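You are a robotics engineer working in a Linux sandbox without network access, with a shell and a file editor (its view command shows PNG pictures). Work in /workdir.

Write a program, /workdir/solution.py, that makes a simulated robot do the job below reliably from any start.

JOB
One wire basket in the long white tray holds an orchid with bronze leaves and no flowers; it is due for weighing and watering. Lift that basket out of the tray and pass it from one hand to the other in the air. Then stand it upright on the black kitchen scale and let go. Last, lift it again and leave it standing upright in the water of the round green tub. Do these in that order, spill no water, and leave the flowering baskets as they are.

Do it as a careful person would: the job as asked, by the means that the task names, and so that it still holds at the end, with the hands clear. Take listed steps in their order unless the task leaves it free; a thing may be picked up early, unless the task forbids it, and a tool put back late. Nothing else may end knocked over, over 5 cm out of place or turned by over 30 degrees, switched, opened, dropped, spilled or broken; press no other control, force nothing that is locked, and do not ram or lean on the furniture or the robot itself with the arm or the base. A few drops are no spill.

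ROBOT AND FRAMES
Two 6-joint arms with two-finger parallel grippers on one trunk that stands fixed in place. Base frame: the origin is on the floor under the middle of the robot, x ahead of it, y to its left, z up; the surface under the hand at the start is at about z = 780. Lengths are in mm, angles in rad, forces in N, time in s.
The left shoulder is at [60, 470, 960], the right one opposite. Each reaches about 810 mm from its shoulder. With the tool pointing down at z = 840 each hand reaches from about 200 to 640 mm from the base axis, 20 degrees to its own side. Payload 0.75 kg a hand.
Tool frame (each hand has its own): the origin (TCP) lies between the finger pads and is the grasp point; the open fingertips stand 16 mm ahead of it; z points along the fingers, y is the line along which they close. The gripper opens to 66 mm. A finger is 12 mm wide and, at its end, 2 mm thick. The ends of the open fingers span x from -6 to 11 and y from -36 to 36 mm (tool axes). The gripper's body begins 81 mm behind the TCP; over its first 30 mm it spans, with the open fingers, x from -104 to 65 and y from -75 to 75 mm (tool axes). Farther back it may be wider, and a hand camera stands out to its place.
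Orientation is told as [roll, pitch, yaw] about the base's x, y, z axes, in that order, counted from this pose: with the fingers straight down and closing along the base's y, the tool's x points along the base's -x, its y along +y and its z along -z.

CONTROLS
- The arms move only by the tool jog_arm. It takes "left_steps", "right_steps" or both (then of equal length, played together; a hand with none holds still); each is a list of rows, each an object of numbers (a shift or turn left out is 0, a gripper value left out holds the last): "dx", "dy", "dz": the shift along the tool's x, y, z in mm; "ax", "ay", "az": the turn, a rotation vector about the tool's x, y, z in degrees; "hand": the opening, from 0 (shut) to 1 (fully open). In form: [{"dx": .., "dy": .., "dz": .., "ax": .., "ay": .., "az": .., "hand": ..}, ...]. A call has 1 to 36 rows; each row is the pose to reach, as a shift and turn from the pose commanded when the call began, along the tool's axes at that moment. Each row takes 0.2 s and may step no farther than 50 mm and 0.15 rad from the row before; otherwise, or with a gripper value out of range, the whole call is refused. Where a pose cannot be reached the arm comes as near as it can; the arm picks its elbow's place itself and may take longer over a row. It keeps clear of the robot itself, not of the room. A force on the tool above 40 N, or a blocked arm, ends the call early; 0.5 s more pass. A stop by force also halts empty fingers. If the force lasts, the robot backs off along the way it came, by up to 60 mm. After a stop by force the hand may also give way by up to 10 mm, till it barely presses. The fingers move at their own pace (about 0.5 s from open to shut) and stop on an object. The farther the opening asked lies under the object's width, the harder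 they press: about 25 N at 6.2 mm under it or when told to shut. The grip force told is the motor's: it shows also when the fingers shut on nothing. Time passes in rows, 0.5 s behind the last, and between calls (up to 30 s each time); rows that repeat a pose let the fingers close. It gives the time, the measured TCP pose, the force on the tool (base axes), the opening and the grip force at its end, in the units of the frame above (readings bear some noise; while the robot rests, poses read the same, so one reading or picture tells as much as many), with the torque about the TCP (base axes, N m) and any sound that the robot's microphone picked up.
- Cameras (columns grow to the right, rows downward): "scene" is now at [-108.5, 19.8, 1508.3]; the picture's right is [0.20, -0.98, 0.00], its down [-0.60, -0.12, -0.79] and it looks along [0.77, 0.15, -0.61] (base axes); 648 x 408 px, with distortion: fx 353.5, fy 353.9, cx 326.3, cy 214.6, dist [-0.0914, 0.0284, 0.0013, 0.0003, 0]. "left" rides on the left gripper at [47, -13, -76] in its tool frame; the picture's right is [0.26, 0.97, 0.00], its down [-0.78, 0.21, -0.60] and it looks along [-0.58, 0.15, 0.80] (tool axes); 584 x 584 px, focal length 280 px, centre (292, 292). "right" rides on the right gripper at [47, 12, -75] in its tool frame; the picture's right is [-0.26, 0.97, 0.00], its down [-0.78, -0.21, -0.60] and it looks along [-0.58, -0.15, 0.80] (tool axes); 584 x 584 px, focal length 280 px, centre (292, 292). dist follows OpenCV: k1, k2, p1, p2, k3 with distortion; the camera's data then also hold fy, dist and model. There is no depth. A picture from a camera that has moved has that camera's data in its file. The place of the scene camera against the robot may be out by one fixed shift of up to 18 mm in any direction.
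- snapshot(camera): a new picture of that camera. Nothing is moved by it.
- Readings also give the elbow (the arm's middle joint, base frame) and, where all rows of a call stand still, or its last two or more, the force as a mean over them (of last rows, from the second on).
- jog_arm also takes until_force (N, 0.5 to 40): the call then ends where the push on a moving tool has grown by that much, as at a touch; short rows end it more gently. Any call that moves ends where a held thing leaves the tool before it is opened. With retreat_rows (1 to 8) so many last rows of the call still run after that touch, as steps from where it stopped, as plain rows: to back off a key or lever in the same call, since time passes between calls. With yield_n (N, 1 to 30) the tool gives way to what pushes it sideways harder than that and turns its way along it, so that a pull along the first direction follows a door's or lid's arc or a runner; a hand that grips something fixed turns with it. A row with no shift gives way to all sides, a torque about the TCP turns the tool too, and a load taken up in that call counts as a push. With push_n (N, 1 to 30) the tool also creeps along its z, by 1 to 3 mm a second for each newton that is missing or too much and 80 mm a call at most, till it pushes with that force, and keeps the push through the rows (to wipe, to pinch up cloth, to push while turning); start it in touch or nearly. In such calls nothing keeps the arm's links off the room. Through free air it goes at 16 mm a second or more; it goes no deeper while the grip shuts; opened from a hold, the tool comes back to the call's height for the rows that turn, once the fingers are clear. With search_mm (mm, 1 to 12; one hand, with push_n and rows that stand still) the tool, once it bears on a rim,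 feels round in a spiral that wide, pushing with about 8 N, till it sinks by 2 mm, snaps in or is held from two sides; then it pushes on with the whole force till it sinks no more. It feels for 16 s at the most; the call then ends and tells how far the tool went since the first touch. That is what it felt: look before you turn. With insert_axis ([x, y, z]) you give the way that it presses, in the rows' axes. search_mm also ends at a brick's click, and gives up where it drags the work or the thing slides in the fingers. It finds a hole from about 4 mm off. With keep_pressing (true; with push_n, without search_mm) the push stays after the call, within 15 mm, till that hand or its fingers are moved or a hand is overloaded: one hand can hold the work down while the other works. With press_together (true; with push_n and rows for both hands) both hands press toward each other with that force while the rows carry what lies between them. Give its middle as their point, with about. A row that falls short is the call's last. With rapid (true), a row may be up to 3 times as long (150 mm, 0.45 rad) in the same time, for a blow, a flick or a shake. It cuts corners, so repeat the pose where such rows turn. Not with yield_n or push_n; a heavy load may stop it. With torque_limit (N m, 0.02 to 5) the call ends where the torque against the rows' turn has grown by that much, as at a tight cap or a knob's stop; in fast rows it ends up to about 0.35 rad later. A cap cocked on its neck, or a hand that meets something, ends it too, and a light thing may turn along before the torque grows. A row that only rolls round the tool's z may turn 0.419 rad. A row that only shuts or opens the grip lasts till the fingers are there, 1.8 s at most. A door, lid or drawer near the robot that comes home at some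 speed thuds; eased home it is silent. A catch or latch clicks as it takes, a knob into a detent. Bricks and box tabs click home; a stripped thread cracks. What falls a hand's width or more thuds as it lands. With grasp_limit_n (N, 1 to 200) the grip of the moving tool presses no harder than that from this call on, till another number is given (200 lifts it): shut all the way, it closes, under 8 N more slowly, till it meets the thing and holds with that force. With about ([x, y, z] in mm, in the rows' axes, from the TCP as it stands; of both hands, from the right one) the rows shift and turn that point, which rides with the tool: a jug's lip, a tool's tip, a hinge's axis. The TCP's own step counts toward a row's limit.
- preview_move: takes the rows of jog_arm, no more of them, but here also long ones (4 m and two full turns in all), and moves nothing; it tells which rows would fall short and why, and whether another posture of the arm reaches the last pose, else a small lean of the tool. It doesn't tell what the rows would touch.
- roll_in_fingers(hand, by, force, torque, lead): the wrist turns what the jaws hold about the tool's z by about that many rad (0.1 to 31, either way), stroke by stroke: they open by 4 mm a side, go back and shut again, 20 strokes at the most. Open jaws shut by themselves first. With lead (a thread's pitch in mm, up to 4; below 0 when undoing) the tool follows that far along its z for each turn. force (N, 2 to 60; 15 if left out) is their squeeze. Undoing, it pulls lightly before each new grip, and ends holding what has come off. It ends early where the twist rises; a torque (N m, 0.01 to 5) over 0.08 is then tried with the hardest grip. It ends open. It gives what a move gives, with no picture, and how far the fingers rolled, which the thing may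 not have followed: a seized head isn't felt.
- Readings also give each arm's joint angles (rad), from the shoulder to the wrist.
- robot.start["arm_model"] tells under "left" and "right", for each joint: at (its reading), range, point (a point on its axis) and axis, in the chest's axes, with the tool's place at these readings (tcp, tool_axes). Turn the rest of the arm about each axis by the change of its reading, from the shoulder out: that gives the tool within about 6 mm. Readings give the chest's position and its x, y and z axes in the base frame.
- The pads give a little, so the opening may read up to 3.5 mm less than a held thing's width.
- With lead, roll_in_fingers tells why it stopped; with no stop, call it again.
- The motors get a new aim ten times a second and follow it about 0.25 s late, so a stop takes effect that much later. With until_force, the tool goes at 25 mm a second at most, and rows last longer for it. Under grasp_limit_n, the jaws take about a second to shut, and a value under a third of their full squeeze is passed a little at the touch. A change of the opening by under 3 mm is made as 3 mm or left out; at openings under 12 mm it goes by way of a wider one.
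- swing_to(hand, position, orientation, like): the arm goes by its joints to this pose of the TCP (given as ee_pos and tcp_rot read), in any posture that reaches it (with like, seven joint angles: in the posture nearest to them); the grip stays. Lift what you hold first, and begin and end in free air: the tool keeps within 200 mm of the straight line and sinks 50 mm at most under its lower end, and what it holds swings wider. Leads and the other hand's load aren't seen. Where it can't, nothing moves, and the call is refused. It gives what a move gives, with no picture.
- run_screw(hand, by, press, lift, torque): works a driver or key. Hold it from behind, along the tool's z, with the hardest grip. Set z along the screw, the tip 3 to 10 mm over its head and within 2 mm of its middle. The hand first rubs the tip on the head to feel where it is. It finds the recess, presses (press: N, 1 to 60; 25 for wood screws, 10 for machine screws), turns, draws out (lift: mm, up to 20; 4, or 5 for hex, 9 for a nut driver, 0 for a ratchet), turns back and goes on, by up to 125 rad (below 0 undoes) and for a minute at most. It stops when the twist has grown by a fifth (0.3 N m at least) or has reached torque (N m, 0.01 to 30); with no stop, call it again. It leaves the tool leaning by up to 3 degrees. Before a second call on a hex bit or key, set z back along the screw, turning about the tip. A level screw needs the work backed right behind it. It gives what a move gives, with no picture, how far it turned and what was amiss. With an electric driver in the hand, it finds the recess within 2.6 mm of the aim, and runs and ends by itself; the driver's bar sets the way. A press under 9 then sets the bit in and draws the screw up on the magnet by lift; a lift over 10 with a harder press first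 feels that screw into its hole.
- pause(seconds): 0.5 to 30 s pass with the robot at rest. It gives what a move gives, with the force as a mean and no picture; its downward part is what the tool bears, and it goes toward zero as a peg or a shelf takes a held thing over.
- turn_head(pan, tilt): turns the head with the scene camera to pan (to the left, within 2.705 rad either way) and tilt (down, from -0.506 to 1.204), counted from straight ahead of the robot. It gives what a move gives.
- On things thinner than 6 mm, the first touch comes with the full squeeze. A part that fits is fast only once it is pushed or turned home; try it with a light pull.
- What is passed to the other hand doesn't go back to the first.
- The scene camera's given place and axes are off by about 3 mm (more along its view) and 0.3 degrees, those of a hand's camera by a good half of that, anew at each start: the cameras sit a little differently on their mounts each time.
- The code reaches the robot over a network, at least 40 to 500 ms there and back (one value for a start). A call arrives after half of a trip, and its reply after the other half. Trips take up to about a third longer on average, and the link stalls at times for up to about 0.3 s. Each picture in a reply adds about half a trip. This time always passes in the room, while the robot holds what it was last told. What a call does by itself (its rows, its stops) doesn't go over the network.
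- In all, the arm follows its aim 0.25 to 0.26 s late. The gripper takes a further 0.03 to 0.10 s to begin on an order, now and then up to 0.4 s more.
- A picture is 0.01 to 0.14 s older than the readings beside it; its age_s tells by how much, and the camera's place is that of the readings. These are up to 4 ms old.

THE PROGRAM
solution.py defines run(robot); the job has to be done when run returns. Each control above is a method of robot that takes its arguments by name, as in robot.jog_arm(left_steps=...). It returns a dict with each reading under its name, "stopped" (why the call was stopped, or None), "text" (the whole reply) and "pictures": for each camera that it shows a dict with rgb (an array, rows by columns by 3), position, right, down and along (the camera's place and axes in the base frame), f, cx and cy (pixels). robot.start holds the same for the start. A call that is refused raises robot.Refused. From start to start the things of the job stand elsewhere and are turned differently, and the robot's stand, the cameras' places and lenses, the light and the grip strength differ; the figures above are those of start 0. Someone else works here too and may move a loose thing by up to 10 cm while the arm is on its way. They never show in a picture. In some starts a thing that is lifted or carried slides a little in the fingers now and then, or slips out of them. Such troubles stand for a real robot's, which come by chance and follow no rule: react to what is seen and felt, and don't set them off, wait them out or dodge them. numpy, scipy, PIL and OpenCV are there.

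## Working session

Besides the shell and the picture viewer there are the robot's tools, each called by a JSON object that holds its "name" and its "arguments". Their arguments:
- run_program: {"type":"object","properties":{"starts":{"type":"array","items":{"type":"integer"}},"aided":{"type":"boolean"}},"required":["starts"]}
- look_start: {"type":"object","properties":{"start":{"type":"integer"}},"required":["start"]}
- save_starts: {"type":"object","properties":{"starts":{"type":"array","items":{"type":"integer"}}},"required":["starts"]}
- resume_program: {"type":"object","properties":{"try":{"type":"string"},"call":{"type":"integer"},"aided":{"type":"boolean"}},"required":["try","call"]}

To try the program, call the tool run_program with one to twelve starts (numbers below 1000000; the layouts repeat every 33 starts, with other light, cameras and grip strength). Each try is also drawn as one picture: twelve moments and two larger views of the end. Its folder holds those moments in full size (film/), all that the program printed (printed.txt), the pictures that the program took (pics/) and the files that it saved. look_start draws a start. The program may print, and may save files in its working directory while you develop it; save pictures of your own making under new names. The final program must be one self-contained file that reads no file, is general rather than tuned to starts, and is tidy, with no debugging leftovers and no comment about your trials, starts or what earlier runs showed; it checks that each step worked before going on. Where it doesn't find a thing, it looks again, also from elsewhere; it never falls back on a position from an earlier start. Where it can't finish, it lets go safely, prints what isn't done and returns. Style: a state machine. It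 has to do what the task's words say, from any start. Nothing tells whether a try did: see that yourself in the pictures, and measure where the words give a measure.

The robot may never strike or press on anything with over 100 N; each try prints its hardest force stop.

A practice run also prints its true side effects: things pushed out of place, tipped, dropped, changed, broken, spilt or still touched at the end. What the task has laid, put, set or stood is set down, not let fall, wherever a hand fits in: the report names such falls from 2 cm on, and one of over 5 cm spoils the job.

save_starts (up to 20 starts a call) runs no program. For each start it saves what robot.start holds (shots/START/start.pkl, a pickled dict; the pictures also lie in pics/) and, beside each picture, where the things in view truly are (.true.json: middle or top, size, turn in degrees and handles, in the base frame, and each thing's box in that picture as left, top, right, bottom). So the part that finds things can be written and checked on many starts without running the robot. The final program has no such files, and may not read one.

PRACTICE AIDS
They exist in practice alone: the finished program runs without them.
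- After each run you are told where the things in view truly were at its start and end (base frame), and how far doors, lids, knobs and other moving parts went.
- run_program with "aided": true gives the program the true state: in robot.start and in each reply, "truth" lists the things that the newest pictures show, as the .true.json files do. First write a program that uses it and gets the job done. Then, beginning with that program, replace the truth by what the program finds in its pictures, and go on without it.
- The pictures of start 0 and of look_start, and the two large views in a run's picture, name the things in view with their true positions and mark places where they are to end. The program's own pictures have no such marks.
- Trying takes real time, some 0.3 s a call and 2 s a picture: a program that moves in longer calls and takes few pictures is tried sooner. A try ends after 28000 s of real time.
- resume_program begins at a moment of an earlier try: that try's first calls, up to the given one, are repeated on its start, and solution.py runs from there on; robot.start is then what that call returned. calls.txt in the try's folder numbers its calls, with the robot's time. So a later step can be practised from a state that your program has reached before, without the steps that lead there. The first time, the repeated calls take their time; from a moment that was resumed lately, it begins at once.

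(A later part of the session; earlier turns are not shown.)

View /workdir/runs/025_start67/film.png

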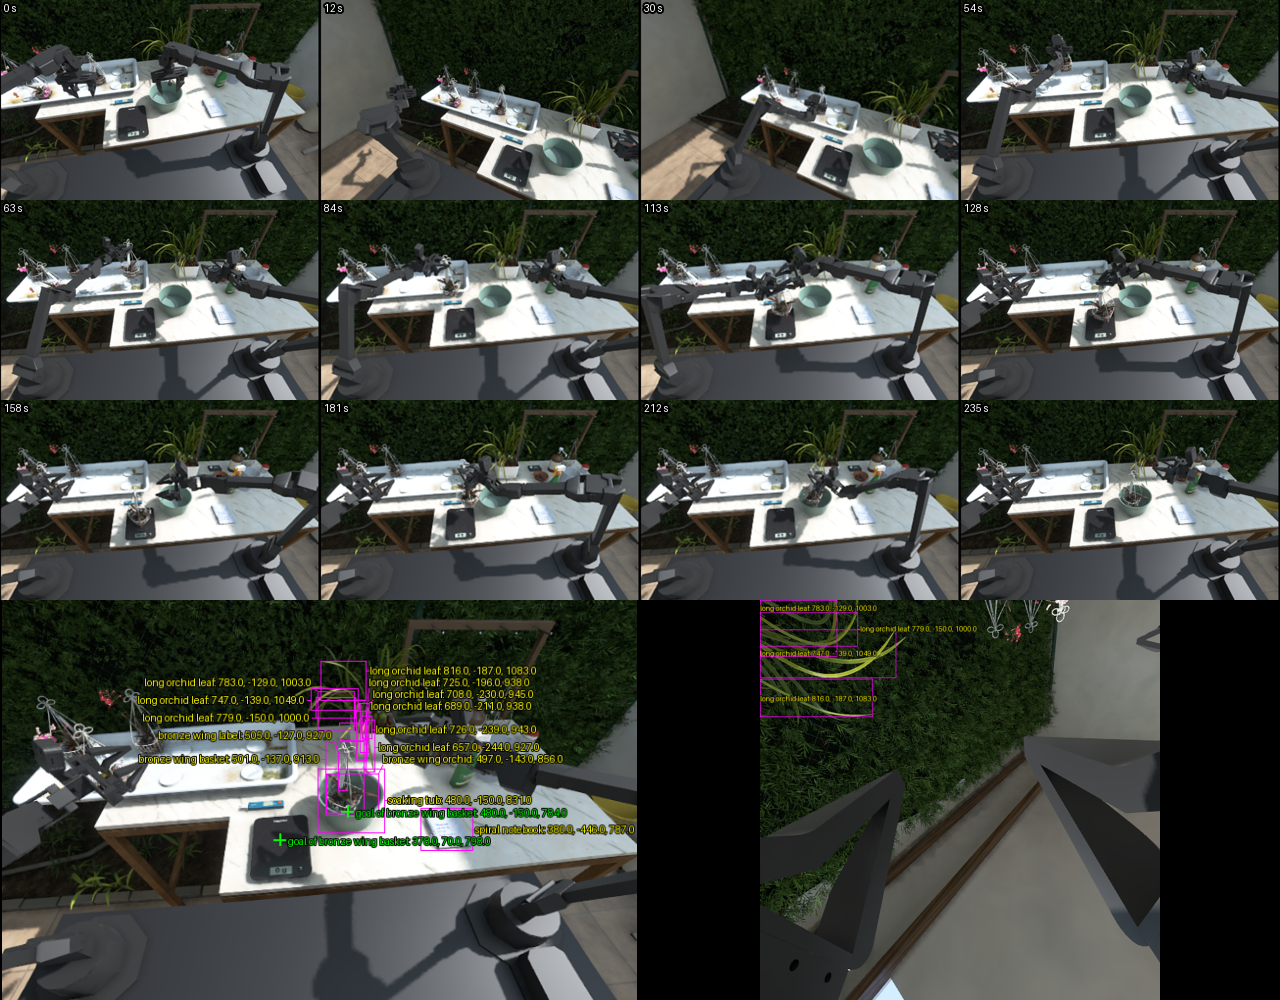

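```bash
cd /workdir && cp solution.py final_v1.py && ls runs/025_start67 runs/025_start67/film && cat runs/025_start67/calls.txt | cut -c1-200 | head -70
```

```text
runs/025_start67:
calls.txt
film
film.png
pics
printed.txt
solution.py

runs/025_start67/film:
00_0s.png
01_12s.png
02_30s.png
03_54s.png
04_63s.png
05_84s.png
06_113s.png
07_128s.png
08_158s.png
09_181s.png
10_212s.png
11_235s.png
1 3.2 s swing_to
2 4.7 s turn_head
3 5.0 s snapshot
4 6.0 s snapshot
5 9.6 s swing_to
6 11.3 s turn_head
7 11.7 s snapshot
8 14.5 s swing_to
9 17.8 s jog_arm
10 18.2 s snapshot
11 23.8 s jog_arm
12 24.2 s snapshot
13 29.8 s jog_arm
14 30.1 s snapshot
15 35.0 s jog_arm
16 35.3 s snapshot
17 40.8 s jog_arm
18 41.1 s snapshot
19 45.1 s jog_arm
20 48.6 s jog_arm
21 51.6 s jog_arm
22 53.4 s turn_head
23 53.7 s snapshot
24 54.6 s snapshot
25 61.7 s jog_arm
26 62.0 s snapshot
27 63.0 s snapshot
28 68.6 s jog_arm
29 72.7 s jog_arm
30 76.6 s jog_arm
31 80.7 s jog_arm
32 84.3 s jog_arm
33 84.7 s snapshot
34 88.0 s jog_arm
35 90.7 s jog_arm
36 92.6 s jog_arm
37 98.5 s jog_arm
38 98.8 s snapshot
39 102.4 s jog_arm
40 102.8 s snapshot
41 105.2 s jog_arm
42 105.6 s snapshot
43 108.3 s jog_arm
44 109.8 s jog_arm
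45 110.1 s snapshot
46 113.1 s jog_arm
47 114.6 s jog_arm
48 114.9 s snapshot
49 118.2 s jog_arm
50 120.0 s jog_arm
51 122.7 s jog_arm
52 127.4 s jog_arm
53 127.8 s snapshot
54 135.8 s jog_arm
55 137.3 s jog_arm
56 137.6 s snapshot
57 139.8 s jog_arm
58 141.1 s jog_arm
59 142.4 s jog_arm
60 143.6 s jog_arm
61 144.9 s jog_arm
62 146.1 s jog_arm
63 147.3 s jog_arm
64 148.6 s jog_arm
65 150.4 s jog_arm
66 153.3 s jog_arm
67 153.7 s snapshot
68 158.3 s pause
69 158.7 s snapshot
70 159.6 s snapshot
```

{"name": "run_program", "arguments": {"starts": [72,73,74,75,76,77,78,79,80,81,82,83], "aided": false}}

```text
start 72: the program ran to its end; ended at 208 s after 126 calls; force stops 3, the hardest at 40 N; side effects: none; picture: runs/026_start72/film.png
truly, at the start (base frame, mm): bronze wing basket middle [758.0, 371.0, 914.0], turned -91.0 degrees; kitchen scale pan top [378.0, 70.0, 798.0], turned -90.0 degrees; soak tub top [480.0, -150.0, 784.0], turned -90.0 degrees; kitchen scale tare button middle [274.0, 15.0, 799.0], slid to -0.0 (shut 0.0, open 2.0); soaking tub middle [480.0, -150.0, 831.0], turned -90.0 degrees; kitchen scale middle [360.0, 70.0, 789.0], turned -90.0 degrees; feed meter middle [530.0, 136.0, 788.0], turned -90.0 degrees; long orchid leaf middle [657.0, -244.0, 927.0], turned to -0.0 degrees (shut -60.0, open 70.0); long orchid leaf middle [689.0, -211.0, 938.0], turned to 0.0 degrees (shut -60.0, open 70.0); long orchid leaf middle [708.0, -230.0, 945.0], turned to 0.0 degrees (shut -60.0, open 70.0); long orchid leaf middle [747.0, -139.0, 1049.0], turned to -0.0 degrees (shut -60.0, open 70.0); long orchid leaf middle [725.0, -196.0, 938.0], turned to 0.0 degrees (shut -60.0, open 70.0); bronze wing label middle [762.0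, 360.0, 928.0], turned to -0.0 degrees (shut -35.0, open 50.0); long orchid leaf middle [726.0, -239.0, 943.0], turned to 0.1 degrees (shut -60.0, open 70.0); long orchid leaf middle [779.0, -150.0, 1000.0], turned to 0.0 degrees (shut -60.0, open 70.0); long orchid leaf middle [783.0, -129.0, 1003.0], turned to 0.0 degrees (shut -60.0, open 70.0)
truly, at the end (base frame, mm): bronze wing basket middle [493.0, -148.0, 913.0], turned -136.0 degrees; kitchen scale pan top [378.0, 70.0, 798.0], turned -90.0 degrees; soak tub top [480.0, -150.0, 784.0], turned -90.0 degrees; bronze wing label middle [487.0, -156.0, 927.0], turned to -1.8 degrees (shut -35.0, open 50.0); long orchid leaf middle [657.0, -244.0, 927.0], turned to -0.0 degrees (shut -60.0, open 70.0); soaking tub middle [480.0, -150.0, 831.0], turned -90.0 degrees; bronze wing orchid middle [490.0, -150.0, 848.0], turned -135.0 degrees; long orchid leaf middle [689.0, -211.0, 938.0], turned to 0.0 degrees (shut -60.0, open 70.0); long orchid leaf middle [708.0, -230.0, 945.0], turned to 0.0 degrees (shut -60.0, open 70.0); long orchid leaf middle [747.0, -139.0, 1049.0], turned to -0.0 degrees (shut -60.0, open 70.0); long orchid leaf middle [726.0, -239.0, 943.0], turned to 0.1 degrees (shut -60.0, open 70.0); long orchid leaf middle [725.0, -196.0, 938.0], turned to 0.0 degrees (shut -60.0, open 70.0); spiral notebook middle [380.0, -446.0, 787.0], turned -90.0 degrees; long orchid leaf middle [779.0, -150.0, 1000.0], turned to 0.0 degrees (shut -60.0, open 70.0); long orchid leaf middle [783.0, -129.0, 1003.0], turned to 0.0 degrees (shut -60.0, open 70.0); long orchid leaf middle [816.0, -187.0, 1083.0], turned to -0.0 degrees (shut -60.0, open 70.0)
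truly, parts that move: kitchen scale tare button slides from 0 (shut) to 2 (open) mm: -0 at the start, -0 to -0 on the way, -0 at the end; long orchid leaf turns from -60 (shut) to 70 (open) degrees: -0 at the start, -0 to -0 on the way, -0 at the end; long orchid leaf turns from -60 (shut) to 70 (open) degrees: 0 at the start, 0 to 0 on the way, 0 at the end; long orchid leaf turns from -60 (shut) to 70 (open) degrees: 0 at the start, 0 to 0 on the way, 0 at the end; long orchid leaf turns from -60 (shut) to 70 (open) degrees: -0 at the start, -0 to -0 on the way, -0 at the end; long orchid leaf turns from -60 (shut) to 70 (open) degrees: 0 at the start, 0 to 0 on the way, 0 at the end; bronze wing label turns from -35 (shut) to 50 (open) degrees: -0 at the start, -1.8 to -0 on the way, -1.8 at the end; long orchid leaf turns from -60 (shut) to 70 (open) degrees: 0.1 at the start, 0.1 to 0.1 on the way, 0.1 at the end
lift: the left hand is stopped again and again
The basket has been passed, weighed and stands in the tub.

start 73: the program ran to its end; ended at 219 s after 107 calls; force stops 0; side effects: none; picture: runs/026_start73/film.png
truly, at the start (base frame, mm): bronze wing basket middle [677.0, 227.0, 914.0], turned 124.0 degrees; kitchen scale pan top [378.0, 20.0, 798.0], turned -90.0 degrees; soak tub top [480.0, -200.0, 784.0], turned -90.0 degrees; kitchen scale tare button middle [274.0, -35.0, 799.0], slid to -0.0 (shut 0.0, open 2.0); kitchen scale middle [360.0, 20.0, 789.0], turned -90.0 degrees; soaking tub middle [480.0, -200.0, 831.0], turned -90.0 degrees; rose skirt label middle [710.0, 621.0, 930.0], turned to -0.0 degrees (shut -35.0, open 50.0); feed meter middle [530.0, 86.0, 788.0], turned -90.0 degrees; lava stone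 middle [668.0, 667.0, 829.0], turned -105.0 degrees
truly, at the end (base frame, mm): bronze wing basket middle [473.0, -200.0, 913.0], turned 46.0 degrees; kitchen scale pan top [378.0, 20.0, 798.0], turned -90.0 degrees; soak tub top [480.0, -200.0, 784.0], turned -90.0 degrees; bronze wing label middle [478.0, -191.0, 927.0], turned to -0.5 degrees (shut -35.0, open 50.0); long orchid leaf middle [657.0, -294.0, 927.0], turned to -0.0 degrees (shut -60.0, open 70.0); soaking tub middle [480.0, -200.0, 831.0], turned -90.0 degrees; bronze wing orchid middle [475.0, -198.0, 848.0], turned 46.0 degrees; long orchid leaf middle [689.0, -261.0, 938.0], turned to 0.0 degrees (shut -60.0, open 70.0); long orchid leaf middle [708.0, -280.0, 945.0], turned to 0.0 degrees (shut -60.0, open 70.0); long orchid leaf middle [747.0, -189.0, 1049.0], turned to -0.0 degrees (shut -60.0, open 70.0); long orchid leaf middle [726.0, -289.0, 943.0], turned to 0.1 degrees (shut -60.0, open 70.0); long orchid leaf middle [725.0, -246.0, 938.0], turned to 0.0 degrees (shut -60.0, open 70.0); long orchid leaf middle [779.0, -200.0, 1000.0], turned to 0.0 degrees (shut -60.0, open 70.0); spiral notebook middle [380.0, -496.0, 787.0], turned -90.0 degrees; long orchid leaf middle [783.0, -179.0, 1003.0], turned to 0.0 degrees (shut -60.0, open 70.0); long orchid leaf middle [816.0, -237.0, 1083.0], turned to -0.0 degrees (shut -60.0, open 70.0)
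truly, parts that move: kitchen scale tare button slides from 0 (shut) to 2 (open) mm: -0 at the start, -0 to -0 on the way, -0 at the end; rose skirt label turns from -35 (shut) to 50 (open) degrees: -0 at the start, -0 to -0 on the way, -0 at the end; long orchid leaf turns from -60 (shut) to 70 (open) degrees: -0 at the start, -0 to -0 on the way, -0 at the end; long orchid leaf turns from -60 (shut) to 70 (open) degrees: 0 at the start, 0 to 0 on the way, 0 at the end; long orchid leaf turns from -60 (shut) to 70 (open) degrees: 0 at the start, 0 to 0 on the way, 0 at the end; long orchid leaf turns from -60 (shut) to 70 (open) degrees: -0 at the start, -0 to -0 on the way, -0 at the end; long orchid leaf turns from -60 (shut) to 70 (open) degrees: 0.1 at the start, 0.1 to 0.1 on the way, 0.1 at the end; long orchid leaf turns from -60 (shut) to 70 (open) degrees: 0 at the start, 0 to 0 on the way, 0 at the end
The basket has been passed, weighed and stands in the tub.

start 74: the program ran to its end; ended at 343 s after 204 calls; force stops 1, the hardest at 40 N; side effects: none; picture: runs/026_start74/film.png
truly, at the start (base frame, mm): bronze wing basket middle [797.0, 372.0, 914.0], turned -140.0 degrees; kitchen scale pan top [378.0, 70.0, 798.0], turned -90.0 degrees; soak tub top [480.0, -150.0, 784.0], turned -90.0 degrees; soaking tub middle [480.0, -150.0, 831.0], turned -90.0 degrees; kitchen scale tare button middle [274.0, 15.0, 799.0], slid to -0.0 (shut 0.0, open 2.0); kitchen scale middle [360.0, 70.0, 789.0], turned -90.0 degrees; long orchid leaf middle [657.0, -244.0, 927.0], turned to -0.0 degrees (shut -60.0, open 70.0); feed meter middle [530.0, 136.0, 788.0], turned -90.0 degrees; long orchid leaf middle [689.0, -211.0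, 938.0], turned to 0.0 degrees (shut -60.0, open 70.0); long orchid leaf middle [708.0, -230.0, 945.0], turned to 0.0 degrees (shut -60.0, open 70.0); long orchid leaf middle [747.0, -139.0, 1049.0], turned to -0.0 degrees (shut -60.0, open 70.0); long orchid leaf middle [725.0, -196.0, 938.0], turned to 0.0 degrees (shut -60.0, open 70.0); long orchid leaf middle [726.0, -239.0, 943.0], turned to 0.1 degrees (shut -60.0, open 70.0); spiral notebook middle [380.0, -446.0, 787.0], turned -90.0 degrees; long orchid leaf middle [779.0, -150.0, 1000.0], turned to 0.0 degrees (shut -60.0, open 70.0); long orchid leaf middle [783.0, -129.0, 1003.0], turned to 0.0 degrees (shut -60.0, open 70.0)
truly, at the end (base frame, mm): bronze wing basket middle [455.0, -163.0, 913.0], turned -119.0 degrees; kitchen scale pan top [378.0, 70.0, 798.0], turned -90.0 degrees; bronze wing label middle [453.0, -173.0, 927.0], turned to -0.5 degrees (shut -35.0, open 50.0); long orchid leaf middle [657.0, -244.0, 927.0], turned to -0.0 degrees (shut -60.0, open 70.0); bronze wing orchid middle [459.0, -157.0, 856.0], turned -120.0 degrees; soaking tub middle [478.0, -151.0, 831.0], turned -89.0 degrees; long orchid leaf middle [689.0, -211.0, 938.0], turned to 0.0 degrees (shut -60.0, open 70.0); long orchid leaf middle [708.0, -230.0, 945.0], turned to 0.0 degrees (shut -60.0, open 70.0); long orchid leaf middle [747.0, -139.0, 1049.0], turned to -0.0 degrees (shut -60.0, open 70.0); long orchid leaf middle [726.0, -239.0, 943.0], turned to 0.1 degrees (shut -60.0, open 70.0); long orchid leaf middle [725.0, -196.0, 938.0], turned to 0.0 degrees (shut -60.0, open 70.0); spiral notebook middle [380.0, -446.0, 787.0], turned -90.0 degrees; feed meter middle [530.0, 136.0, 788.0], turned -90.0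 degrees; long orchid leaf middle [779.0, -150.0, 1000.0], turned to 0.0 degrees (shut -60.0, open 70.0); kitchen scale middle [360.0, 70.0, 789.0], turned -90.0 degrees; long orchid leaf middle [816.0, -187.0, 1083.0], turned to -0.0 degrees (shut -60.0, open 70.0)
truly, parts that move: kitchen scale tare button slides from 0 (shut) to 2 (open) mm: -0 at the start, -0 to -0 on the way, -0 at the end; long orchid leaf turns from -60 (shut) to 70 (open) degrees: -0 at the start, -0 to -0 on the way, -0 at the end; long orchid leaf turns from -60 (shut) to 70 (open) degrees: 0 at the start, 0 to 0 on the way, 0 at the end; long orchid leaf turns from -60 (shut) to 70 (open) degrees: 0 at the start, 0 to 0 on the way, 0 at the end; long orchid leaf turns from -60 (shut) to 70 (open) degrees: -0 at the start, -0 to -0 on the way, -0 at the end; long orchid leaf turns from -60 (shut) to 70 (open) degrees: 0 at the start, 0 to 0 on the way, 0 at the end; long orchid leaf turns from -60 (shut) to 70 (open) degrees: 0.1 at the start, 0.1 to 0.1 on the way, 0.1 at the end; long orchid leaf turns from -60 (shut) to 70 (open) degrees: 0 at the start, 0 to 0 on the way, 0 at the end
soak: the basket does not stand upright
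soak: stopped in row 2 (right hand): the held thing left the tool; the commanded pose is now the measured one
The basket has been passed, weighed and stands in the tub.

start 75: the program ran to its end; ended at 228 s after 113 calls; force stops 0; side effects: none; picture: runs/026_start75/film.png
truly, at the start (base frame, mm): bronze wing basket middle [670.0, 284.0, 914.0], turned -76.0 degrees; kitchen scale pan top [378.0, 20.0, 798.0], turned -90.0 degrees; soak tub top [480.0, -200.0, 784.0], turned -90.0 degrees; kitchen scale tare button middle [274.0, -35.0, 799.0], slid to -0.0 (shut 0.0, open 2.0); kitchen scale middle [360.0, 20.0, 789.0], turned -90.0 degrees; soaking tub middle [480.0, -200.0, 831.0], turned -90.0 degrees; feed meter key middle [530.0, 24.0, 797.0], slid to -0.0 (shut 0.0, open 2.0); feed meter middle [530.0, 85.0, 788.0], turned -90.0 degrees
truly, at the end (base frame, mm): bronze wing basket middle [481.0, -202.0, 917.0], turned -138.0 degrees; kitchen scale pan top [378.0, 20.0, 798.0], turned -90.0 degrees; bronze wing label middle [476.0, -208.0, 932.0], turned to -1.9 degrees (shut -35.0, open 50.0); bronze wing orchid middle [476.0, -208.0, 856.0], turned -138.0 degrees; long orchid leaf middle [657.0, -294.0, 927.0], turned to -0.0 degrees (shut -60.0, open 70.0); soaking tub middle [480.0, -200.0, 831.0], turned -90.0 degrees; long orchid leaf middle [689.0, -261.0, 938.0], turned to 0.0 degrees (shut -60.0, open 70.0); long orchid leaf middle [708.0, -280.0, 945.0], turned to 0.0 degrees (shut -60.0, open 70.0); long orchid leaf middle [747.0, -189.0, 1049.0], turned to -0.0 degrees (shut -60.0, open 70.0); long orchid leaf middle [726.0, -289.0, 943.0], turned to 0.1 degrees (shut -60.0, open 70.0); long orchid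 leaf middle [725.0, -246.0, 938.0], turned to 0.0 degrees (shut -60.0, open 70.0); spiral notebook middle [380.0, -497.0, 787.0], turned -90.0 degrees; long orchid leaf middle [779.0, -200.0, 1000.0], turned to 0.0 degrees (shut -60.0, open 70.0); long orchid leaf middle [783.0, -179.0, 1003.0], turned to 0.0 degrees (shut -60.0, open 70.0); long orchid leaf middle [816.0, -237.0, 1083.0], turned to -0.0 degrees (shut -60.0, open 70.0); kitchen scale tare button middle [274.0, -35.0, 799.0], slid to -0.0 (shut 0.0, open 2.0)
truly, parts that move: kitchen scale tare button slides from 0 (shut) to 2 (open) mm: -0 at the start, -0 to -0 on the way, -0 at the end; feed meter key slides from 0 (shut) to 2 (open) mm: -0 at the start, -0 to -0 on the way, -0 at the end; long orchid leaf turns from -60 (shut) to 70 (open) degrees: -0 at the start, -0 to -0 on the way, -0 at the end; long orchid leaf turns from -60 (shut) to 70 (open) degrees: 0 at the start, 0 to 0 on the way, 0 at the end; long orchid leaf turns from -60 (shut) to 70 (open) degrees: 0 at the start, 0 to 0 on the way, 0 at the end; long orchid leaf turns from -60 (shut) to 70 (open) degrees: -0 at the start, -0 to -0 on the way, -0 at the end; long orchid leaf turns from -60 (shut) to 70 (open) degrees: 0.1 at the start, 0.1 to 0.1 on the way, 0.1 at the end; long orchid leaf turns from -60 (shut) to 70 (open) degrees: 0 at the start, 0 to 0 on the way, 0 at the end
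The basket has been passed, weighed and stands in the tub.

start 76: the program ran to its end; ended at 215 s after 112 calls; force stops 0; side effects: none; picture: runs/026_start76/film.png
truly, at the start (base frame, mm): bronze wing basket middle [775.0, 349.0, 914.0], turned 98.0 degrees; kitchen scale pan top [378.0, 70.0, 798.0], turned -90.0 degrees; soak tub top [480.0, -150.0, 784.0], turned -90.0 degrees; kitchen scale tare button middle [274.0, 15.0, 799.0], slid to -0.0 (shut 0.0, open 2.0); kitchen scale middle [360.0, 70.0, 789.0], turned -90.0 degrees; soaking tub middle [480.0, -150.0, 831.0], turned -90.0 degrees; feed meter middle [530.0, 136.0, 788.0], turned -90.0 degrees; long orchid leaf middle [657.0, -244.0, 927.0], turned to -0.0 degrees (shut -60.0, open 70.0); lava stone middle [668.0, 717.0, 829.0], turned -105.0 degrees
truly, at the end (base frame, mm): bronze wing basket middle [469.0, -162.0, 913.0], turned 53.0 degrees; kitchen scale pan top [378.0, 70.0, 798.0], turned -90.0 degrees; soak tub top [480.0, -150.0, 784.0], turned -90.0 degrees; bronze wing label middle [476.0, -156.0, 927.0], turned to -4.0 degrees (shut -35.0, open 50.0); long orchid leaf middle [657.0, -244.0, 927.0], turned to -0.0 degrees (shut -60.0, open 70.0); bronze wing orchid middle [473.0, -159.0, 848.0], turned 53.0 degrees; long orchid leaf middle [689.0, -211.0, 938.0], turned to 0.0 degrees (shut -60.0, open 70.0); soaking tub middle [480.0, -150.0, 831.0], turned -90.0 degrees; long orchid leaf middle [708.0, -230.0, 945.0], turned to 0.0 degrees (shut -60.0, open 70.0); long orchid leaf middle [747.0, -139.0, 1049.0], turned to -0.0 degrees (shut -60.0, open 70.0); long orchid leaf middle [726.0, -239.0, 943.0], turned to 0.1 degrees (shut -60.0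, open 70.0); long orchid leaf middle [725.0, -196.0, 938.0], turned to 0.0 degrees (shut -60.0, open 70.0); long orchid leaf middle [779.0, -150.0, 1000.0], turned to 0.0 degrees (shut -60.0, open 70.0); long orchid leaf middle [783.0, -129.0, 1003.0], turned to 0.0 degrees (shut -60.0, open 70.0); long orchid leaf middle [816.0, -187.0, 1083.0], turned to -0.0 degrees (shut -60.0, open 70.0); spiral notebook middle [380.0, -446.0, 787.0], turned -90.0 degrees
truly, parts that move: kitchen scale tare button slides from 0 (shut) to 2 (open) mm: -0 at the start, -0 to -0 on the way, -0 at the end; long orchid leaf turns from -60 (shut) to 70 (open) degrees: -0 at the start, -0 to -0 on the way, -0 at the end; long orchid leaf turns from -60 (shut) to 70 (open) degrees: -0 at the start, -0 to -0 on the way, -0 at the end; long orchid leaf turns from -60 (shut) to 70 (open) degrees: 0 at the start, 0 to 0 on the way, 0 at the end; plant mister trigger turns from 0 (shut) to 20 (open) degrees: -0 at the start, -0 to -0 on the way, -0 at the end; long orchid leaf turns from -60 (shut) to 70 (open) degrees: 0 at the start, 0 to 0 on the way, 0 at the end; long orchid leaf turns from -60 (shut) to 70 (open) degrees: 0.1 at the start, 0.1 to 0.1 on the way, 0.1 at the end; long orchid leaf turns from -60 (shut) to 70 (open) degrees: -0 at the start, -0 to -0 on the way, -0 at the end
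The basket has been passed, weighed and stands in the tub.

start 77: the program ran to its end; ended at 221 s after 114 calls; force stops 0; side effects: none; picture: runs/026_start77/film.png
truly, at the start (base frame, mm): bronze wing basket middle [727.0, 294.0, 914.0], turned -133.0 degrees; kitchen scale pan top [428.0, 20.0, 798.0], turned -90.0 degrees; soak tub top [530.0, -200.0, 784.0], turned -90.0 degrees; kitchen scale tare button middle [324.0, -35.0, 799.0], slid to -0.0 (shut 0.0, open 2.0); kitchen scale middle [410.0, 20.0, 789.0], turned -90.0 degrees; soaking tub middle [530.0, -200.0, 831.0], turned -90.0 degrees; feed meter key middle [580.0, 24.0, 797.0], slid to -0.0 (shut 0.0, open 2.0)
truly, at the end (base frame, mm): bronze wing basket middle [540.0, -191.0, 913.0], turned -145.0 degrees; kitchen scale pan top [428.0, 20.0, 798.0], turned -90.0 degrees; soak tub top [530.0, -200.0, 784.0], turned -90.0 degrees; bronze wing label middle [533.0, -198.0, 927.0], turned to -1.5 degrees (shut -35.0, open 50.0); long orchid leaf middle [707.0, -294.0, 927.0], turned to -0.0 degrees (shut -60.0, open 70.0); soaking tub middle [530.0, -200.0, 831.0], turned -90.0 degrees; bronze wing orchid middle [538.0, -194.0, 848.0], turned -144.0 degrees; long orchid leaf middle [739.0, -261.0, 938.0], turned to 0.0 degrees (shut -60.0, open 70.0); long orchid leaf middle [758.0, -280.0, 945.0], turned to 0.0 degrees (shut -60.0, open 70.0); long orchid leaf middle [797.0, -189.0, 1049.0], turned to -0.0 degrees (shut -60.0, open 70.0); long orchid leaf middle [776.0, -289.0, 943.0], turned to 0.1 degrees (shut -60.0, open 70.0); long orchid leaf middle [775.0, -246.0, 938.0], turned to 0.0 degrees (shut -60.0, open 70.0); long orchid leaf middle [829.0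, -200.0, 1000.0], turned to 0.0 degrees (shut -60.0, open 70.0); spiral notebook middle [430.0, -496.0, 787.0], turned -90.0 degrees; long orchid leaf middle [833.0, -179.0, 1003.0], turned to 0.0 degrees (shut -60.0, open 70.0); long orchid leaf middle [866.0, -237.0, 1083.0], turned to -0.0 degrees (shut -60.0, open 70.0)
truly, parts that move: kitchen scale tare button slides from 0 (shut) to 2 (open) mm: -0 at the start, -0 to -0 on the way, -0 at the end; feed meter key slides from 0 (shut) to 2 (open) mm: -0 at the start, -0 to -0 on the way, -0 at the end; long orchid leaf turns from -60 (shut) to 70 (open) degrees: -0 at the start, -0 to -0 on the way, -0 at the end; long orchid leaf turns from -60 (shut) to 70 (open) degrees: 0 at the start, 0 to 0 on the way, 0 at the end; long orchid leaf turns from -60 (shut) to 70 (open) degrees: 0 at the start, 0 to 0 on the way, 0 at the end; long orchid leaf turns from -60 (shut) to 70 (open) degrees: -0 at the start, -0 to -0 on the way, -0 at the end; long orchid leaf turns from -60 (shut) to 70 (open) degrees: 0.1 at the start, 0.1 to 0.1 on the way, 0.1 at the end; long orchid leaf turns from -60 (shut) to 70 (open) degrees: 0 at the start, 0 to 0 on the way, 0 at the end
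The basket has been passed, weighed and stands in the tub.

start 78: the program ran to its end; ended at 199 s after 119 calls; force stops 0; side effects: none; picture: runs/026_start78/film.png
truly, at the start (base frame, mm): bronze wing basket middle [775.0, 264.0, 914.0], turned -119.0 degrees; kitchen scale pan top [478.0, 20.0, 798.0], turned -90.0 degrees; soak tub top [580.0, -200.0, 784.0], turned -90.0 degrees; kitchen scale tare button middle [374.0, -35.0, 799.0], slid to -0.0 (shut 0.0, open 2.0); kitchen scale middle [460.0, 20.0, 789.0], turned -90.0 degrees; soaking tub middle [580.0, -200.0, 831.0], turned -90.0 degrees; feed meter middle [630.0, 86.0, 788.0], turned -90.0 degrees; feed meter key middle [630.0, 24.0, 797.0], slid to -0.0 (shut 0.0, open 2.0); bronze wing label middle [773.0, 253.0, 928.0], turned to -0.0 degrees (shut -35.0, open 50.0)
truly, at the end (base frame, mm): bronze wing basket middle [554.0, -219.0, 913.0], turned -142.0 degrees; kitchen scale pan top [478.0, 20.0, 798.0], turned -90.0 degrees; bronze wing label middle [548.0, -227.0, 927.0], turned to -1.1 degrees (shut -35.0, open 50.0); bronze wing orchid middle [559.0, -213.0, 857.0], turned -143.0 degrees; soaking tub middle [580.0, -200.0, 831.0], turned -90.0 degrees; long orchid leaf middle [757.0, -294.0, 927.0], turned to -0.0 degrees (shut -60.0, open 70.0); long orchid leaf middle [789.0, -261.0, 938.0], turned to 0.0 degrees (shut -60.0, open 70.0); long orchid leaf middle [808.0, -280.0, 945.0], turned to 0.0 degrees (shut -60.0, open 70.0); long orchid leaf middle [847.0, -189.0, 1049.0], turned to -0.0 degrees (shut -60.0, open 70.0); long orchid leaf middle [826.0, -289.0, 943.0], turned to 0.1 degrees (shut -60.0, open 70.0); long orchid leaf middle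 [825.0, -246.0, 938.0], turned to 0.0 degrees (shut -60.0, open 70.0); spiral notebook middle [480.0, -496.0, 787.0], turned -90.0 degrees; long orchid leaf middle [879.0, -200.0, 1000.0], turned to 0.0 degrees (shut -60.0, open 70.0); kitchen scale tare button middle [374.0, -35.0, 799.0], slid to -0.0 (shut 0.0, open 2.0); long orchid leaf middle [883.0, -179.0, 1003.0], turned to 0.0 degrees (shut -60.0, open 70.0); long orchid leaf middle [916.0, -237.0, 1083.0], turned to -0.0 degrees (shut -60.0, open 70.0)
truly, parts that move: kitchen scale tare button slides from 0 (shut) to 2 (open) mm: -0 at the start, -0 to -0 on the way, -0 at the end; feed meter key slides from 0 (shut) to 2 (open) mm: -0 at the start, -0 to -0 on the way, -0 at the end; bronze wing label turns from -35 (shut) to 50 (open) degrees: -0 at the start, -1.6 to -0 on the way, -1.1 at the end; long orchid leaf turns from -60 (shut) to 70 (open) degrees: -0 at the start, -0 to -0 on the way, -0 at the end; long orchid leaf turns from -60 (shut) to 70 (open) degrees: 0 at the start, 0 to 0 on the way, 0 at the end; long orchid leaf turns from -60 (shut) to 70 (open) degrees: 0 at the start, 0 to 0 on the way, 0 at the end; plant mister trigger turns from 0 (shut) to 20 (open) degrees: -0 at the start, -0 to -0 on the way, -0 at the end; long orchid leaf turns from -60 (shut) to 70 (open) degrees: 0.1 at the start, 0.1 to 0.1 on the way, 0.1 at the end
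The basket has been passed, weighed and stands in the tub.

start 79: the program ran to its end; ended at 195 s after 110 calls; force stops 0; side effects: none; picture: runs/026_start79/film.png
truly, at the start (base frame, mm): bronze wing basket middle [751.0, 275.0, 914.0], turned 159.0 degrees; kitchen scale pan top [428.0, -30.0, 798.0], turned -90.0 degrees; soak tub top [530.0, -250.0, 784.0], turned -90.0 degrees; kitchen scale tare button middle [324.0, -85.0, 799.0], slid to -0.0 (shut 0.0, open 2.0); kitchen scale middle [410.0, -30.0, 789.0], turned -90.0 degrees; soaking tub middle [530.0, -250.0, 831.0], turned -90.0 degrees; feed meter middle [580.0, 36.0, 788.0], turned -90.0 degrees; long orchid leaf middle [707.0, -344.0, 927.0], turned to -0.0 degrees (shut -60.0, open 70.0)
truly, at the end (base frame, mm): bronze wing basket middle [543.0, -249.0, 913.0], turned 38.0 degrees; kitchen scale pan top [428.0, -30.0, 798.0], turned -90.0 degrees; soak tub top [530.0, -250.0, 784.0], turned -90.0 degrees; bronze wing label middle [549.0, -240.0, 927.0], turned to -0.2 degrees (shut -35.0, open 50.0); long orchid leaf middle [707.0, -344.0, 927.0], turned to -0.0 degrees (shut -60.0, open 70.0); bronze wing orchid middle [539.0, -252.0, 857.0], turned 38.0 degrees; soaking tub middle [530.0, -250.0, 831.0], turned -90.0 degrees; long orchid leaf middle [739.0, -311.0, 938.0], turned to 0.0 degrees (shut -60.0, open 70.0); long orchid leaf middle [758.0, -330.0, 945.0], turned to 0.0 degrees (shut -60.0, open 70.0); long orchid leaf middle [797.0, -239.0, 1049.0], turned to -0.0 degrees (shut -60.0, open 70.0); long orchid leaf middle [776.0, -339.0, 943.0], turned to 0.1 degrees (shut -60.0, open 70.0); long orchid leaf middle [775.0, -296.0, 938.0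], turned to 0.0 degrees (shut -60.0, open 70.0); spiral notebook middle [430.0, -546.0, 787.0], turned -90.0 degrees; long orchid leaf middle [829.0, -250.0, 1000.0], turned to 0.0 degrees (shut -60.0, open 70.0); long orchid leaf middle [833.0, -229.0, 1003.0], turned to 0.0 degrees (shut -60.0, open 70.0); long orchid leaf middle [866.0, -287.0, 1083.0], turned to -0.0 degrees (shut -60.0, open 70.0)
truly, parts that move: kitchen scale tare button slides from 0 (shut) to 2 (open) mm: -0 at the start, -0 to -0 on the way, -0 at the end; long orchid leaf turns from -60 (shut) to 70 (open) degrees: -0 at the start, -0 to -0 on the way, -0 at the end; long orchid leaf turns from -60 (shut) to 70 (open) degrees: -0 at the start, -0 to -0 on the way, -0 at the end; long orchid leaf turns from -60 (shut) to 70 (open) degrees: 0 at the start, 0 to 0 on the way, 0 at the end; long orchid leaf turns from -60 (shut) to 70 (open) degrees: 0 at the start, 0 to 0 on the way, 0 at the end; long orchid leaf turns from -60 (shut) to 70 (open) degrees: -0 at the start, -0 to -0 on the way, -0 at the end; long orchid leaf turns from -60 (shut) to 70 (open) degrees: 0 at the start, 0 to 0 on the way, 0 at the end; long orchid leaf turns from -60 (shut) to 70 (open) degrees: 0.1 at the start, 0.1 to 0.1 on the way, 0.1 at the end
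The basket has been passed, weighed and stands in the tub.

start 80: the program ran to its end; ended at 202 s after 115 calls; force stops 0; side effects: none; picture: runs/026_start80/film.png
truly, at the start (base frame, mm): bronze wing basket middle [768.0, 288.0, 914.0], turned -95.0 degrees; kitchen scale pan top [428.0, 70.0, 798.0], turned -90.0 degrees; soak tub top [530.0, -150.0, 784.0], turned -90.0 degrees; kitchen scale tare button middle [324.0, 15.0, 799.0], slid to -0.0 (shut 0.0, open 2.0); kitchen scale middle [410.0, 70.0, 789.0], turned -90.0 degrees; soaking tub middle [530.0, -150.0, 831.0], turned -90.0 degrees
truly, at the end (base frame, mm): bronze wing basket middle [546.0, -155.0, 913.0], turned -142.0 degrees; kitchen scale pan top [428.0, 70.0, 798.0], turned -90.0 degrees; soak tub top [530.0, -150.0, 784.0], turned -90.0 degrees; bronze wing label middle [540.0, -162.0, 927.0], turned to -1.3 degrees (shut -35.0, open 50.0); soaking tub middle [530.0, -150.0, 831.0], turned -90.0 degrees; long orchid leaf middle [707.0, -244.0, 927.0], turned to -0.0 degrees (shut -60.0, open 70.0); bronze wing orchid middle [544.0, -156.0, 848.0], turned -143.0 degrees; long orchid leaf middle [739.0, -211.0, 938.0], turned to 0.0 degrees (shut -60.0, open 70.0); long orchid leaf middle [758.0, -230.0, 945.0], turned to 0.0 degrees (shut -60.0, open 70.0); long orchid leaf middle [797.0, -139.0, 1049.0], turned to -0.0 degrees (shut -60.0, open 70.0); long orchid leaf middle [776.0, -239.0, 943.0], turned to 0.1 degrees (shut -60.0, open 70.0); long orchid leaf middle [775.0, -196.0, 938.0], turned to 0.0 degrees (shut -60.0, open 70.0); spiral notebook middle [430.0, -446.0, 787.0], turned -90.0 degrees; long orchid leaf middle [829.0, -150.0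, 1000.0], turned to 0.0 degrees (shut -60.0, open 70.0); long orchid leaf middle [833.0, -129.0, 1003.0], turned to 0.0 degrees (shut -60.0, open 70.0); kitchen scale tare button middle [324.0, 15.0, 799.0], slid to -0.0 (shut 0.0, open 2.0)
truly, parts that move: kitchen scale tare button slides from 0 (shut) to 2 (open) mm: -0 at the start, -0 to -0 on the way, -0 at the end; long orchid leaf turns from -60 (shut) to 70 (open) degrees: -0 at the start, -0 to -0 on the way, -0 at the end; plant mister trigger turns from 0 (shut) to 20 (open) degrees: -0 at the start, -0 to -0 on the way, -0 at the end; long orchid leaf turns from -60 (shut) to 70 (open) degrees: 0 at the start, 0 to 0 on the way, 0 at the end; long orchid leaf turns from -60 (shut) to 70 (open) degrees: 0 at the start, 0 to 0 on the way, 0 at the end; long orchid leaf turns from -60 (shut) to 70 (open) degrees: 0.1 at the start, 0.1 to 0.1 on the way, 0.1 at the end; long orchid leaf turns from -60 (shut) to 70 (open) degrees: 0 at the start, 0 to 0 on the way, 0 at the end; long orchid leaf turns from -60 (shut) to 70 (open) degrees: -0 at the start, -0 to -0 on the way, -0 at the end
The basket has been passed, weighed and stands in the tub.

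start 81: the program ran to its end; ended at 187 s after 112 calls; force stops 0; side effects: none; picture: runs/026_start81/film.png
truly, at the start (base frame, mm): bronze wing basket middle [739.0, 204.0, 914.0], turned -112.0 degrees; kitchen scale pan top [428.0, -30.0, 798.0], turned -90.0 degrees; soak tub top [530.0, -250.0, 784.0], turned -90.0 degrees; kitchen scale tare button middle [324.0, -85.0, 799.0], slid to -0.0 (shut 0.0, open 2.0); kitchen scale middle [410.0, -30.0, 789.0], turned -90.0 degrees; soaking tub middle [530.0, -250.0, 831.0], turned -90.0 degrees; feed meter key middle [580.0, -26.0, 797.0], slid to -0.0 (shut 0.0, open 2.0); feed meter middle [580.0, 36.0, 788.0], turned -90.0 degrees; lava stone middle [718.0, 617.0, 829.0], turned -105.0 degrees
truly, at the end (base frame, mm): bronze wing basket middle [539.0, -246.0, 913.0], turned -146.0 degrees; kitchen scale pan top [428.0, -30.0, 798.0], turned -90.0 degrees; soak tub top [530.0, -250.0, 784.0], turned -90.0 degrees; bronze wing label middle [532.0, -253.0, 927.0], turned to -1.9 degrees (shut -35.0, open 50.0); soaking tub middle [530.0, -250.0, 831.0], turned -90.0 degrees; long orchid leaf middle [707.0, -344.0, 927.0], turned to -0.0 degrees (shut -60.0, open 70.0); bronze wing orchid middle [535.0, -249.0, 848.0], turned -144.0 degrees; long orchid leaf middle [739.0, -311.0, 938.0], turned to 0.0 degrees (shut -60.0, open 70.0); long orchid leaf middle [758.0, -330.0, 945.0], turned to 0.0 degrees (shut -60.0, open 70.0); long orchid leaf middle [797.0, -239.0, 1049.0], turned to -0.0 degrees (shut -60.0, open 70.0); long orchid leaf middle [776.0, -339.0, 943.0], turned to 0.1 degrees (shut -60.0, open 70.0); long orchid leaf middle [775.0, -296.0, 938.0], turned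 to 0.0 degrees (shut -60.0, open 70.0); plant mister trigger middle [615.0, -646.0, 960.0], turned to -0.0 degrees (shut 0.0, open 20.0); spiral notebook middle [430.0, -546.0, 787.0], turned -90.0 degrees; long orchid leaf middle [829.0, -250.0, 1000.0], turned to 0.0 degrees (shut -60.0, open 70.0); kitchen scale tare button middle [324.0, -85.0, 799.0], slid to -0.0 (shut 0.0, open 2.0)
truly, parts that move: kitchen scale tare button slides from 0 (shut) to 2 (open) mm: -0 at the start, -0 to -0 on the way, -0 at the end; feed meter key slides from 0 (shut) to 2 (open) mm: -0 at the start, -0 to -0 on the way, -0 at the end; long orchid leaf turns from -60 (shut) to 70 (open) degrees: -0 at the start, -0 to -0 on the way, -0 at the end; long orchid leaf turns from -60 (shut) to 70 (open) degrees: 0 at the start, 0 to 0 on the way, 0 at the end; long orchid leaf turns from -60 (shut) to 70 (open) degrees: 0 at the start, 0 to 0 on the way, 0 at the end; long orchid leaf turns from -60 (shut) to 70 (open) degrees: -0 at the start, -0 to -0 on the way, -0 at the end; long orchid leaf turns from -60 (shut) to 70 (open) degrees: 0.1 at the start, 0.1 to 0.1 on the way, 0.1 at the end; long orchid leaf turns from -60 (shut) to 70 (open) degrees: 0 at the start, 0 to 0 on the way, 0 at the end
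The basket has been passed, weighed and stands in the tub.

start 82: the program ran to its end; ended at 206 s after 112 calls; force stops 0; side effects: none; picture: runs/026_start82/film.png
truly, at the start (base frame, mm): bronze wing basket middle [724.0, 293.0, 914.0], turned 169.0 degrees; kitchen scale pan top [378.0, 70.0, 798.0], turned -90.0 degrees; soak tub top [480.0, -150.0, 784.0], turned -90.0 degrees; kitchen scale tare button middle [274.0, 15.0, 799.0], slid to -0.0 (shut 0.0, open 2.0); soaking tub middle [480.0, -150.0, 831.0], turned -90.0 degrees; kitchen scale middle [360.0, 70.0, 789.0], turned -90.0 degrees; lava stone middle [668.0, 717.0, 829.0], turned -105.0 degrees; lava stone middle [670.0, 690.0, 829.0], turned 85.0 degrees; lava stone middle [665.0, 664.0, 827.0], turned -79.0 degrees; long orchid leaf middle [657.0, -244.0, 927.0], turned to -0.0 degrees (shut -60.0, open 70.0); rose skirt label middle [710.0, 671.0, 930.0], turned to -0.0 degrees (shut -35.0, open 50.0)
truly, at the end (base frame, mm): bronze wing basket middle [477.0, -160.0, 913.0], turned 45.0 degrees; kitchen scale pan top [378.0, 70.0, 798.0], turned -90.0 degrees; soak tub top [480.0, -150.0, 784.0], turned -90.0 degrees; bronze wing label middle [483.0, -152.0, 927.0], turned to -1.8 degrees (shut -35.0, open 50.0); long orchid leaf middle [657.0, -244.0, 927.0], turned to -0.0 degrees (shut -60.0, open 70.0); bronze wing orchid middle [479.0, -158.0, 848.0], turned 45.0 degrees; soaking tub middle [480.0, -150.0, 831.0], turned -90.0 degrees; long orchid leaf middle [689.0, -211.0, 938.0], turned to 0.0 degrees (shut -60.0, open 70.0); long orchid leaf middle [708.0, -230.0, 945.0], turned to 0.0 degrees (shut -60.0, open 70.0); long orchid leaf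 middle [747.0, -139.0, 1049.0], turned to -0.0 degrees (shut -60.0, open 70.0); long orchid leaf middle [726.0, -239.0, 943.0], turned to 0.1 degrees (shut -60.0, open 70.0); long orchid leaf middle [725.0, -196.0, 938.0], turned to 0.0 degrees (shut -60.0, open 70.0); spiral notebook middle [380.0, -446.0, 787.0], turned -90.0 degrees; long orchid leaf middle [779.0, -150.0, 1000.0], turned to 0.0 degrees (shut -60.0, open 70.0); long orchid leaf middle [816.0, -187.0, 1083.0], turned to -0.0 degrees (shut -60.0, open 70.0); long orchid leaf middle [783.0, -129.0, 1003.0], turned to 0.0 degrees (shut -60.0, open 70.0)
truly, parts that move: kitchen scale tare button slides from 0 (shut) to 2 (open) mm: -0 at the start, -0 to -0 on the way, -0 at the end; long orchid leaf turns from -60 (shut) to 70 (open) degrees: -0 at the start, -0 to -0 on the way, -0 at the end; rose skirt label turns from -35 (shut) to 50 (open) degrees: -0 at the start, -0 to -0 on the way, -0 at the end; long orchid leaf turns from -60 (shut) to 70 (open) degrees: -0 at the start, -0 to -0 on the way, -0 at the end; long orchid leaf turns from -60 (shut) to 70 (open) degrees: 0 at the start, 0 to 0 on the way, 0 at the end; long orchid leaf turns from -60 (shut) to 70 (open) degrees: 0 at the start, 0 to 0 on the way, 0 at the end; long orchid leaf turns from -60 (shut) to 70 (open) degrees: 0.1 at the start, 0.1 to 0.1 on the way, 0.1 at the end; long orchid leaf turns from -60 (shut) to 70 (open) degrees: 0 at the start, 0 to 0 on the way, 0 at the end
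The basket has been passed, weighed and stands in the tub.

start 83: the program ran to its end; ended at 181 s after 112 calls; force stops 0; side effects: none; picture: runs/026_start83/film.png
truly, at the start (base frame, mm): bronze wing basket middle [737.0, 246.0, 914.0], turned -149.0 degrees; kitchen scale pan top [428.0, 20.0, 798.0], turned -90.0 degrees; soak tub top [530.0, -200.0, 784.0], turned -90.0 degrees; kitchen scale tare button middle [324.0, -35.0, 799.0], slid to -0.0 (shut 0.0, open 2.0); kitchen scale middle [410.0, 20.0, 789.0], turned -90.0 degrees; soaking tub middle [530.0, -200.0, 831.0], turned -90.0 degrees; feed meter key middle [580.0, 24.0, 797.0], slid to -0.0 (shut 0.0, open 2.0); feed meter middle [580.0, 86.0, 788.0], turned -90.0 degrees
truly, at the end (base frame, mm): bronze wing basket middle [543.0, -199.0, 913.0], turned -143.0 degrees; kitchen scale pan top [428.0, 20.0, 798.0], turned -90.0 degrees; soak tub top [530.0, -200.0, 784.0], turned -90.0 degrees; bronze wing label middle [536.0, -206.0, 927.0], turned to -1.9 degrees (shut -35.0, open 50.0); soaking tub middle [530.0, -200.0, 831.0], turned -90.0 degrees; long orchid leaf middle [707.0, -294.0, 927.0], turned to -0.0 degrees (shut -60.0, open 70.0); bronze wing orchid middle [539.0, -201.0, 848.0], turned -140.0 degrees; long orchid leaf middle [739.0, -261.0, 938.0], turned to 0.0 degrees (shut -60.0, open 70.0); long orchid leaf middle [758.0, -280.0, 945.0], turned to 0.0 degrees (shut -60.0, open 70.0); long orchid leaf middle [797.0, -189.0, 1049.0], turned to -0.0 degrees (shut -60.0, open 70.0); long orchid leaf middle [776.0, -289.0, 943.0], turned to 0.1 degrees (shut -60.0, open 70.0); long orchid leaf middle [775.0, -246.0, 938.0], turned to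 0.0 degrees (shut -60.0, open 70.0); spiral notebook middle [430.0, -496.0, 787.0], turned -90.0 degrees; long orchid leaf middle [829.0, -200.0, 1000.0], turned to 0.0 degrees (shut -60.0, open 70.0); kitchen scale tare button middle [324.0, -35.0, 799.0], slid to -0.0 (shut 0.0, open 2.0); long orchid leaf middle [833.0, -179.0, 1003.0], turned to 0.0 degrees (shut -60.0, open 70.0)
truly, parts that move: kitchen scale tare button slides from 0 (shut) to 2 (open) mm: -0 at the start, -0 to -0 on the way, -0 at the end; feed meter key slides from 0 (shut) to 2 (open) mm: -0 at the start, -0 to -0 on the way, -0 at the end; long orchid leaf turns from -60 (shut) to 70 (open) degrees: -0 at the start, -0 to -0 on the way, -0 at the end; long orchid leaf turns from -60 (shut) to 70 (open) degrees: 0 at the start, 0 to 0 on the way, 0 at the end; long orchid leaf turns from -60 (shut) to 70 (open) degrees: 0 at the start, 0 to 0 on the way, 0 at the end; long orchid leaf turns from -60 (shut) to 70 (open) degrees: -0 at the start, -0 to -0 on the way, -0 at the end; long orchid leaf turns from -60 (shut) to 70 (open) degrees: 0.1 at the start, 0.1 to 0.1 on the way, 0.1 at the end; long orchid leaf turns from -60 (shut) to 70 (open) degrees: 0 at the start, 0 to 0 on the way, 0 at the end
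The basket has been passed, weighed and stands in the tub.
```

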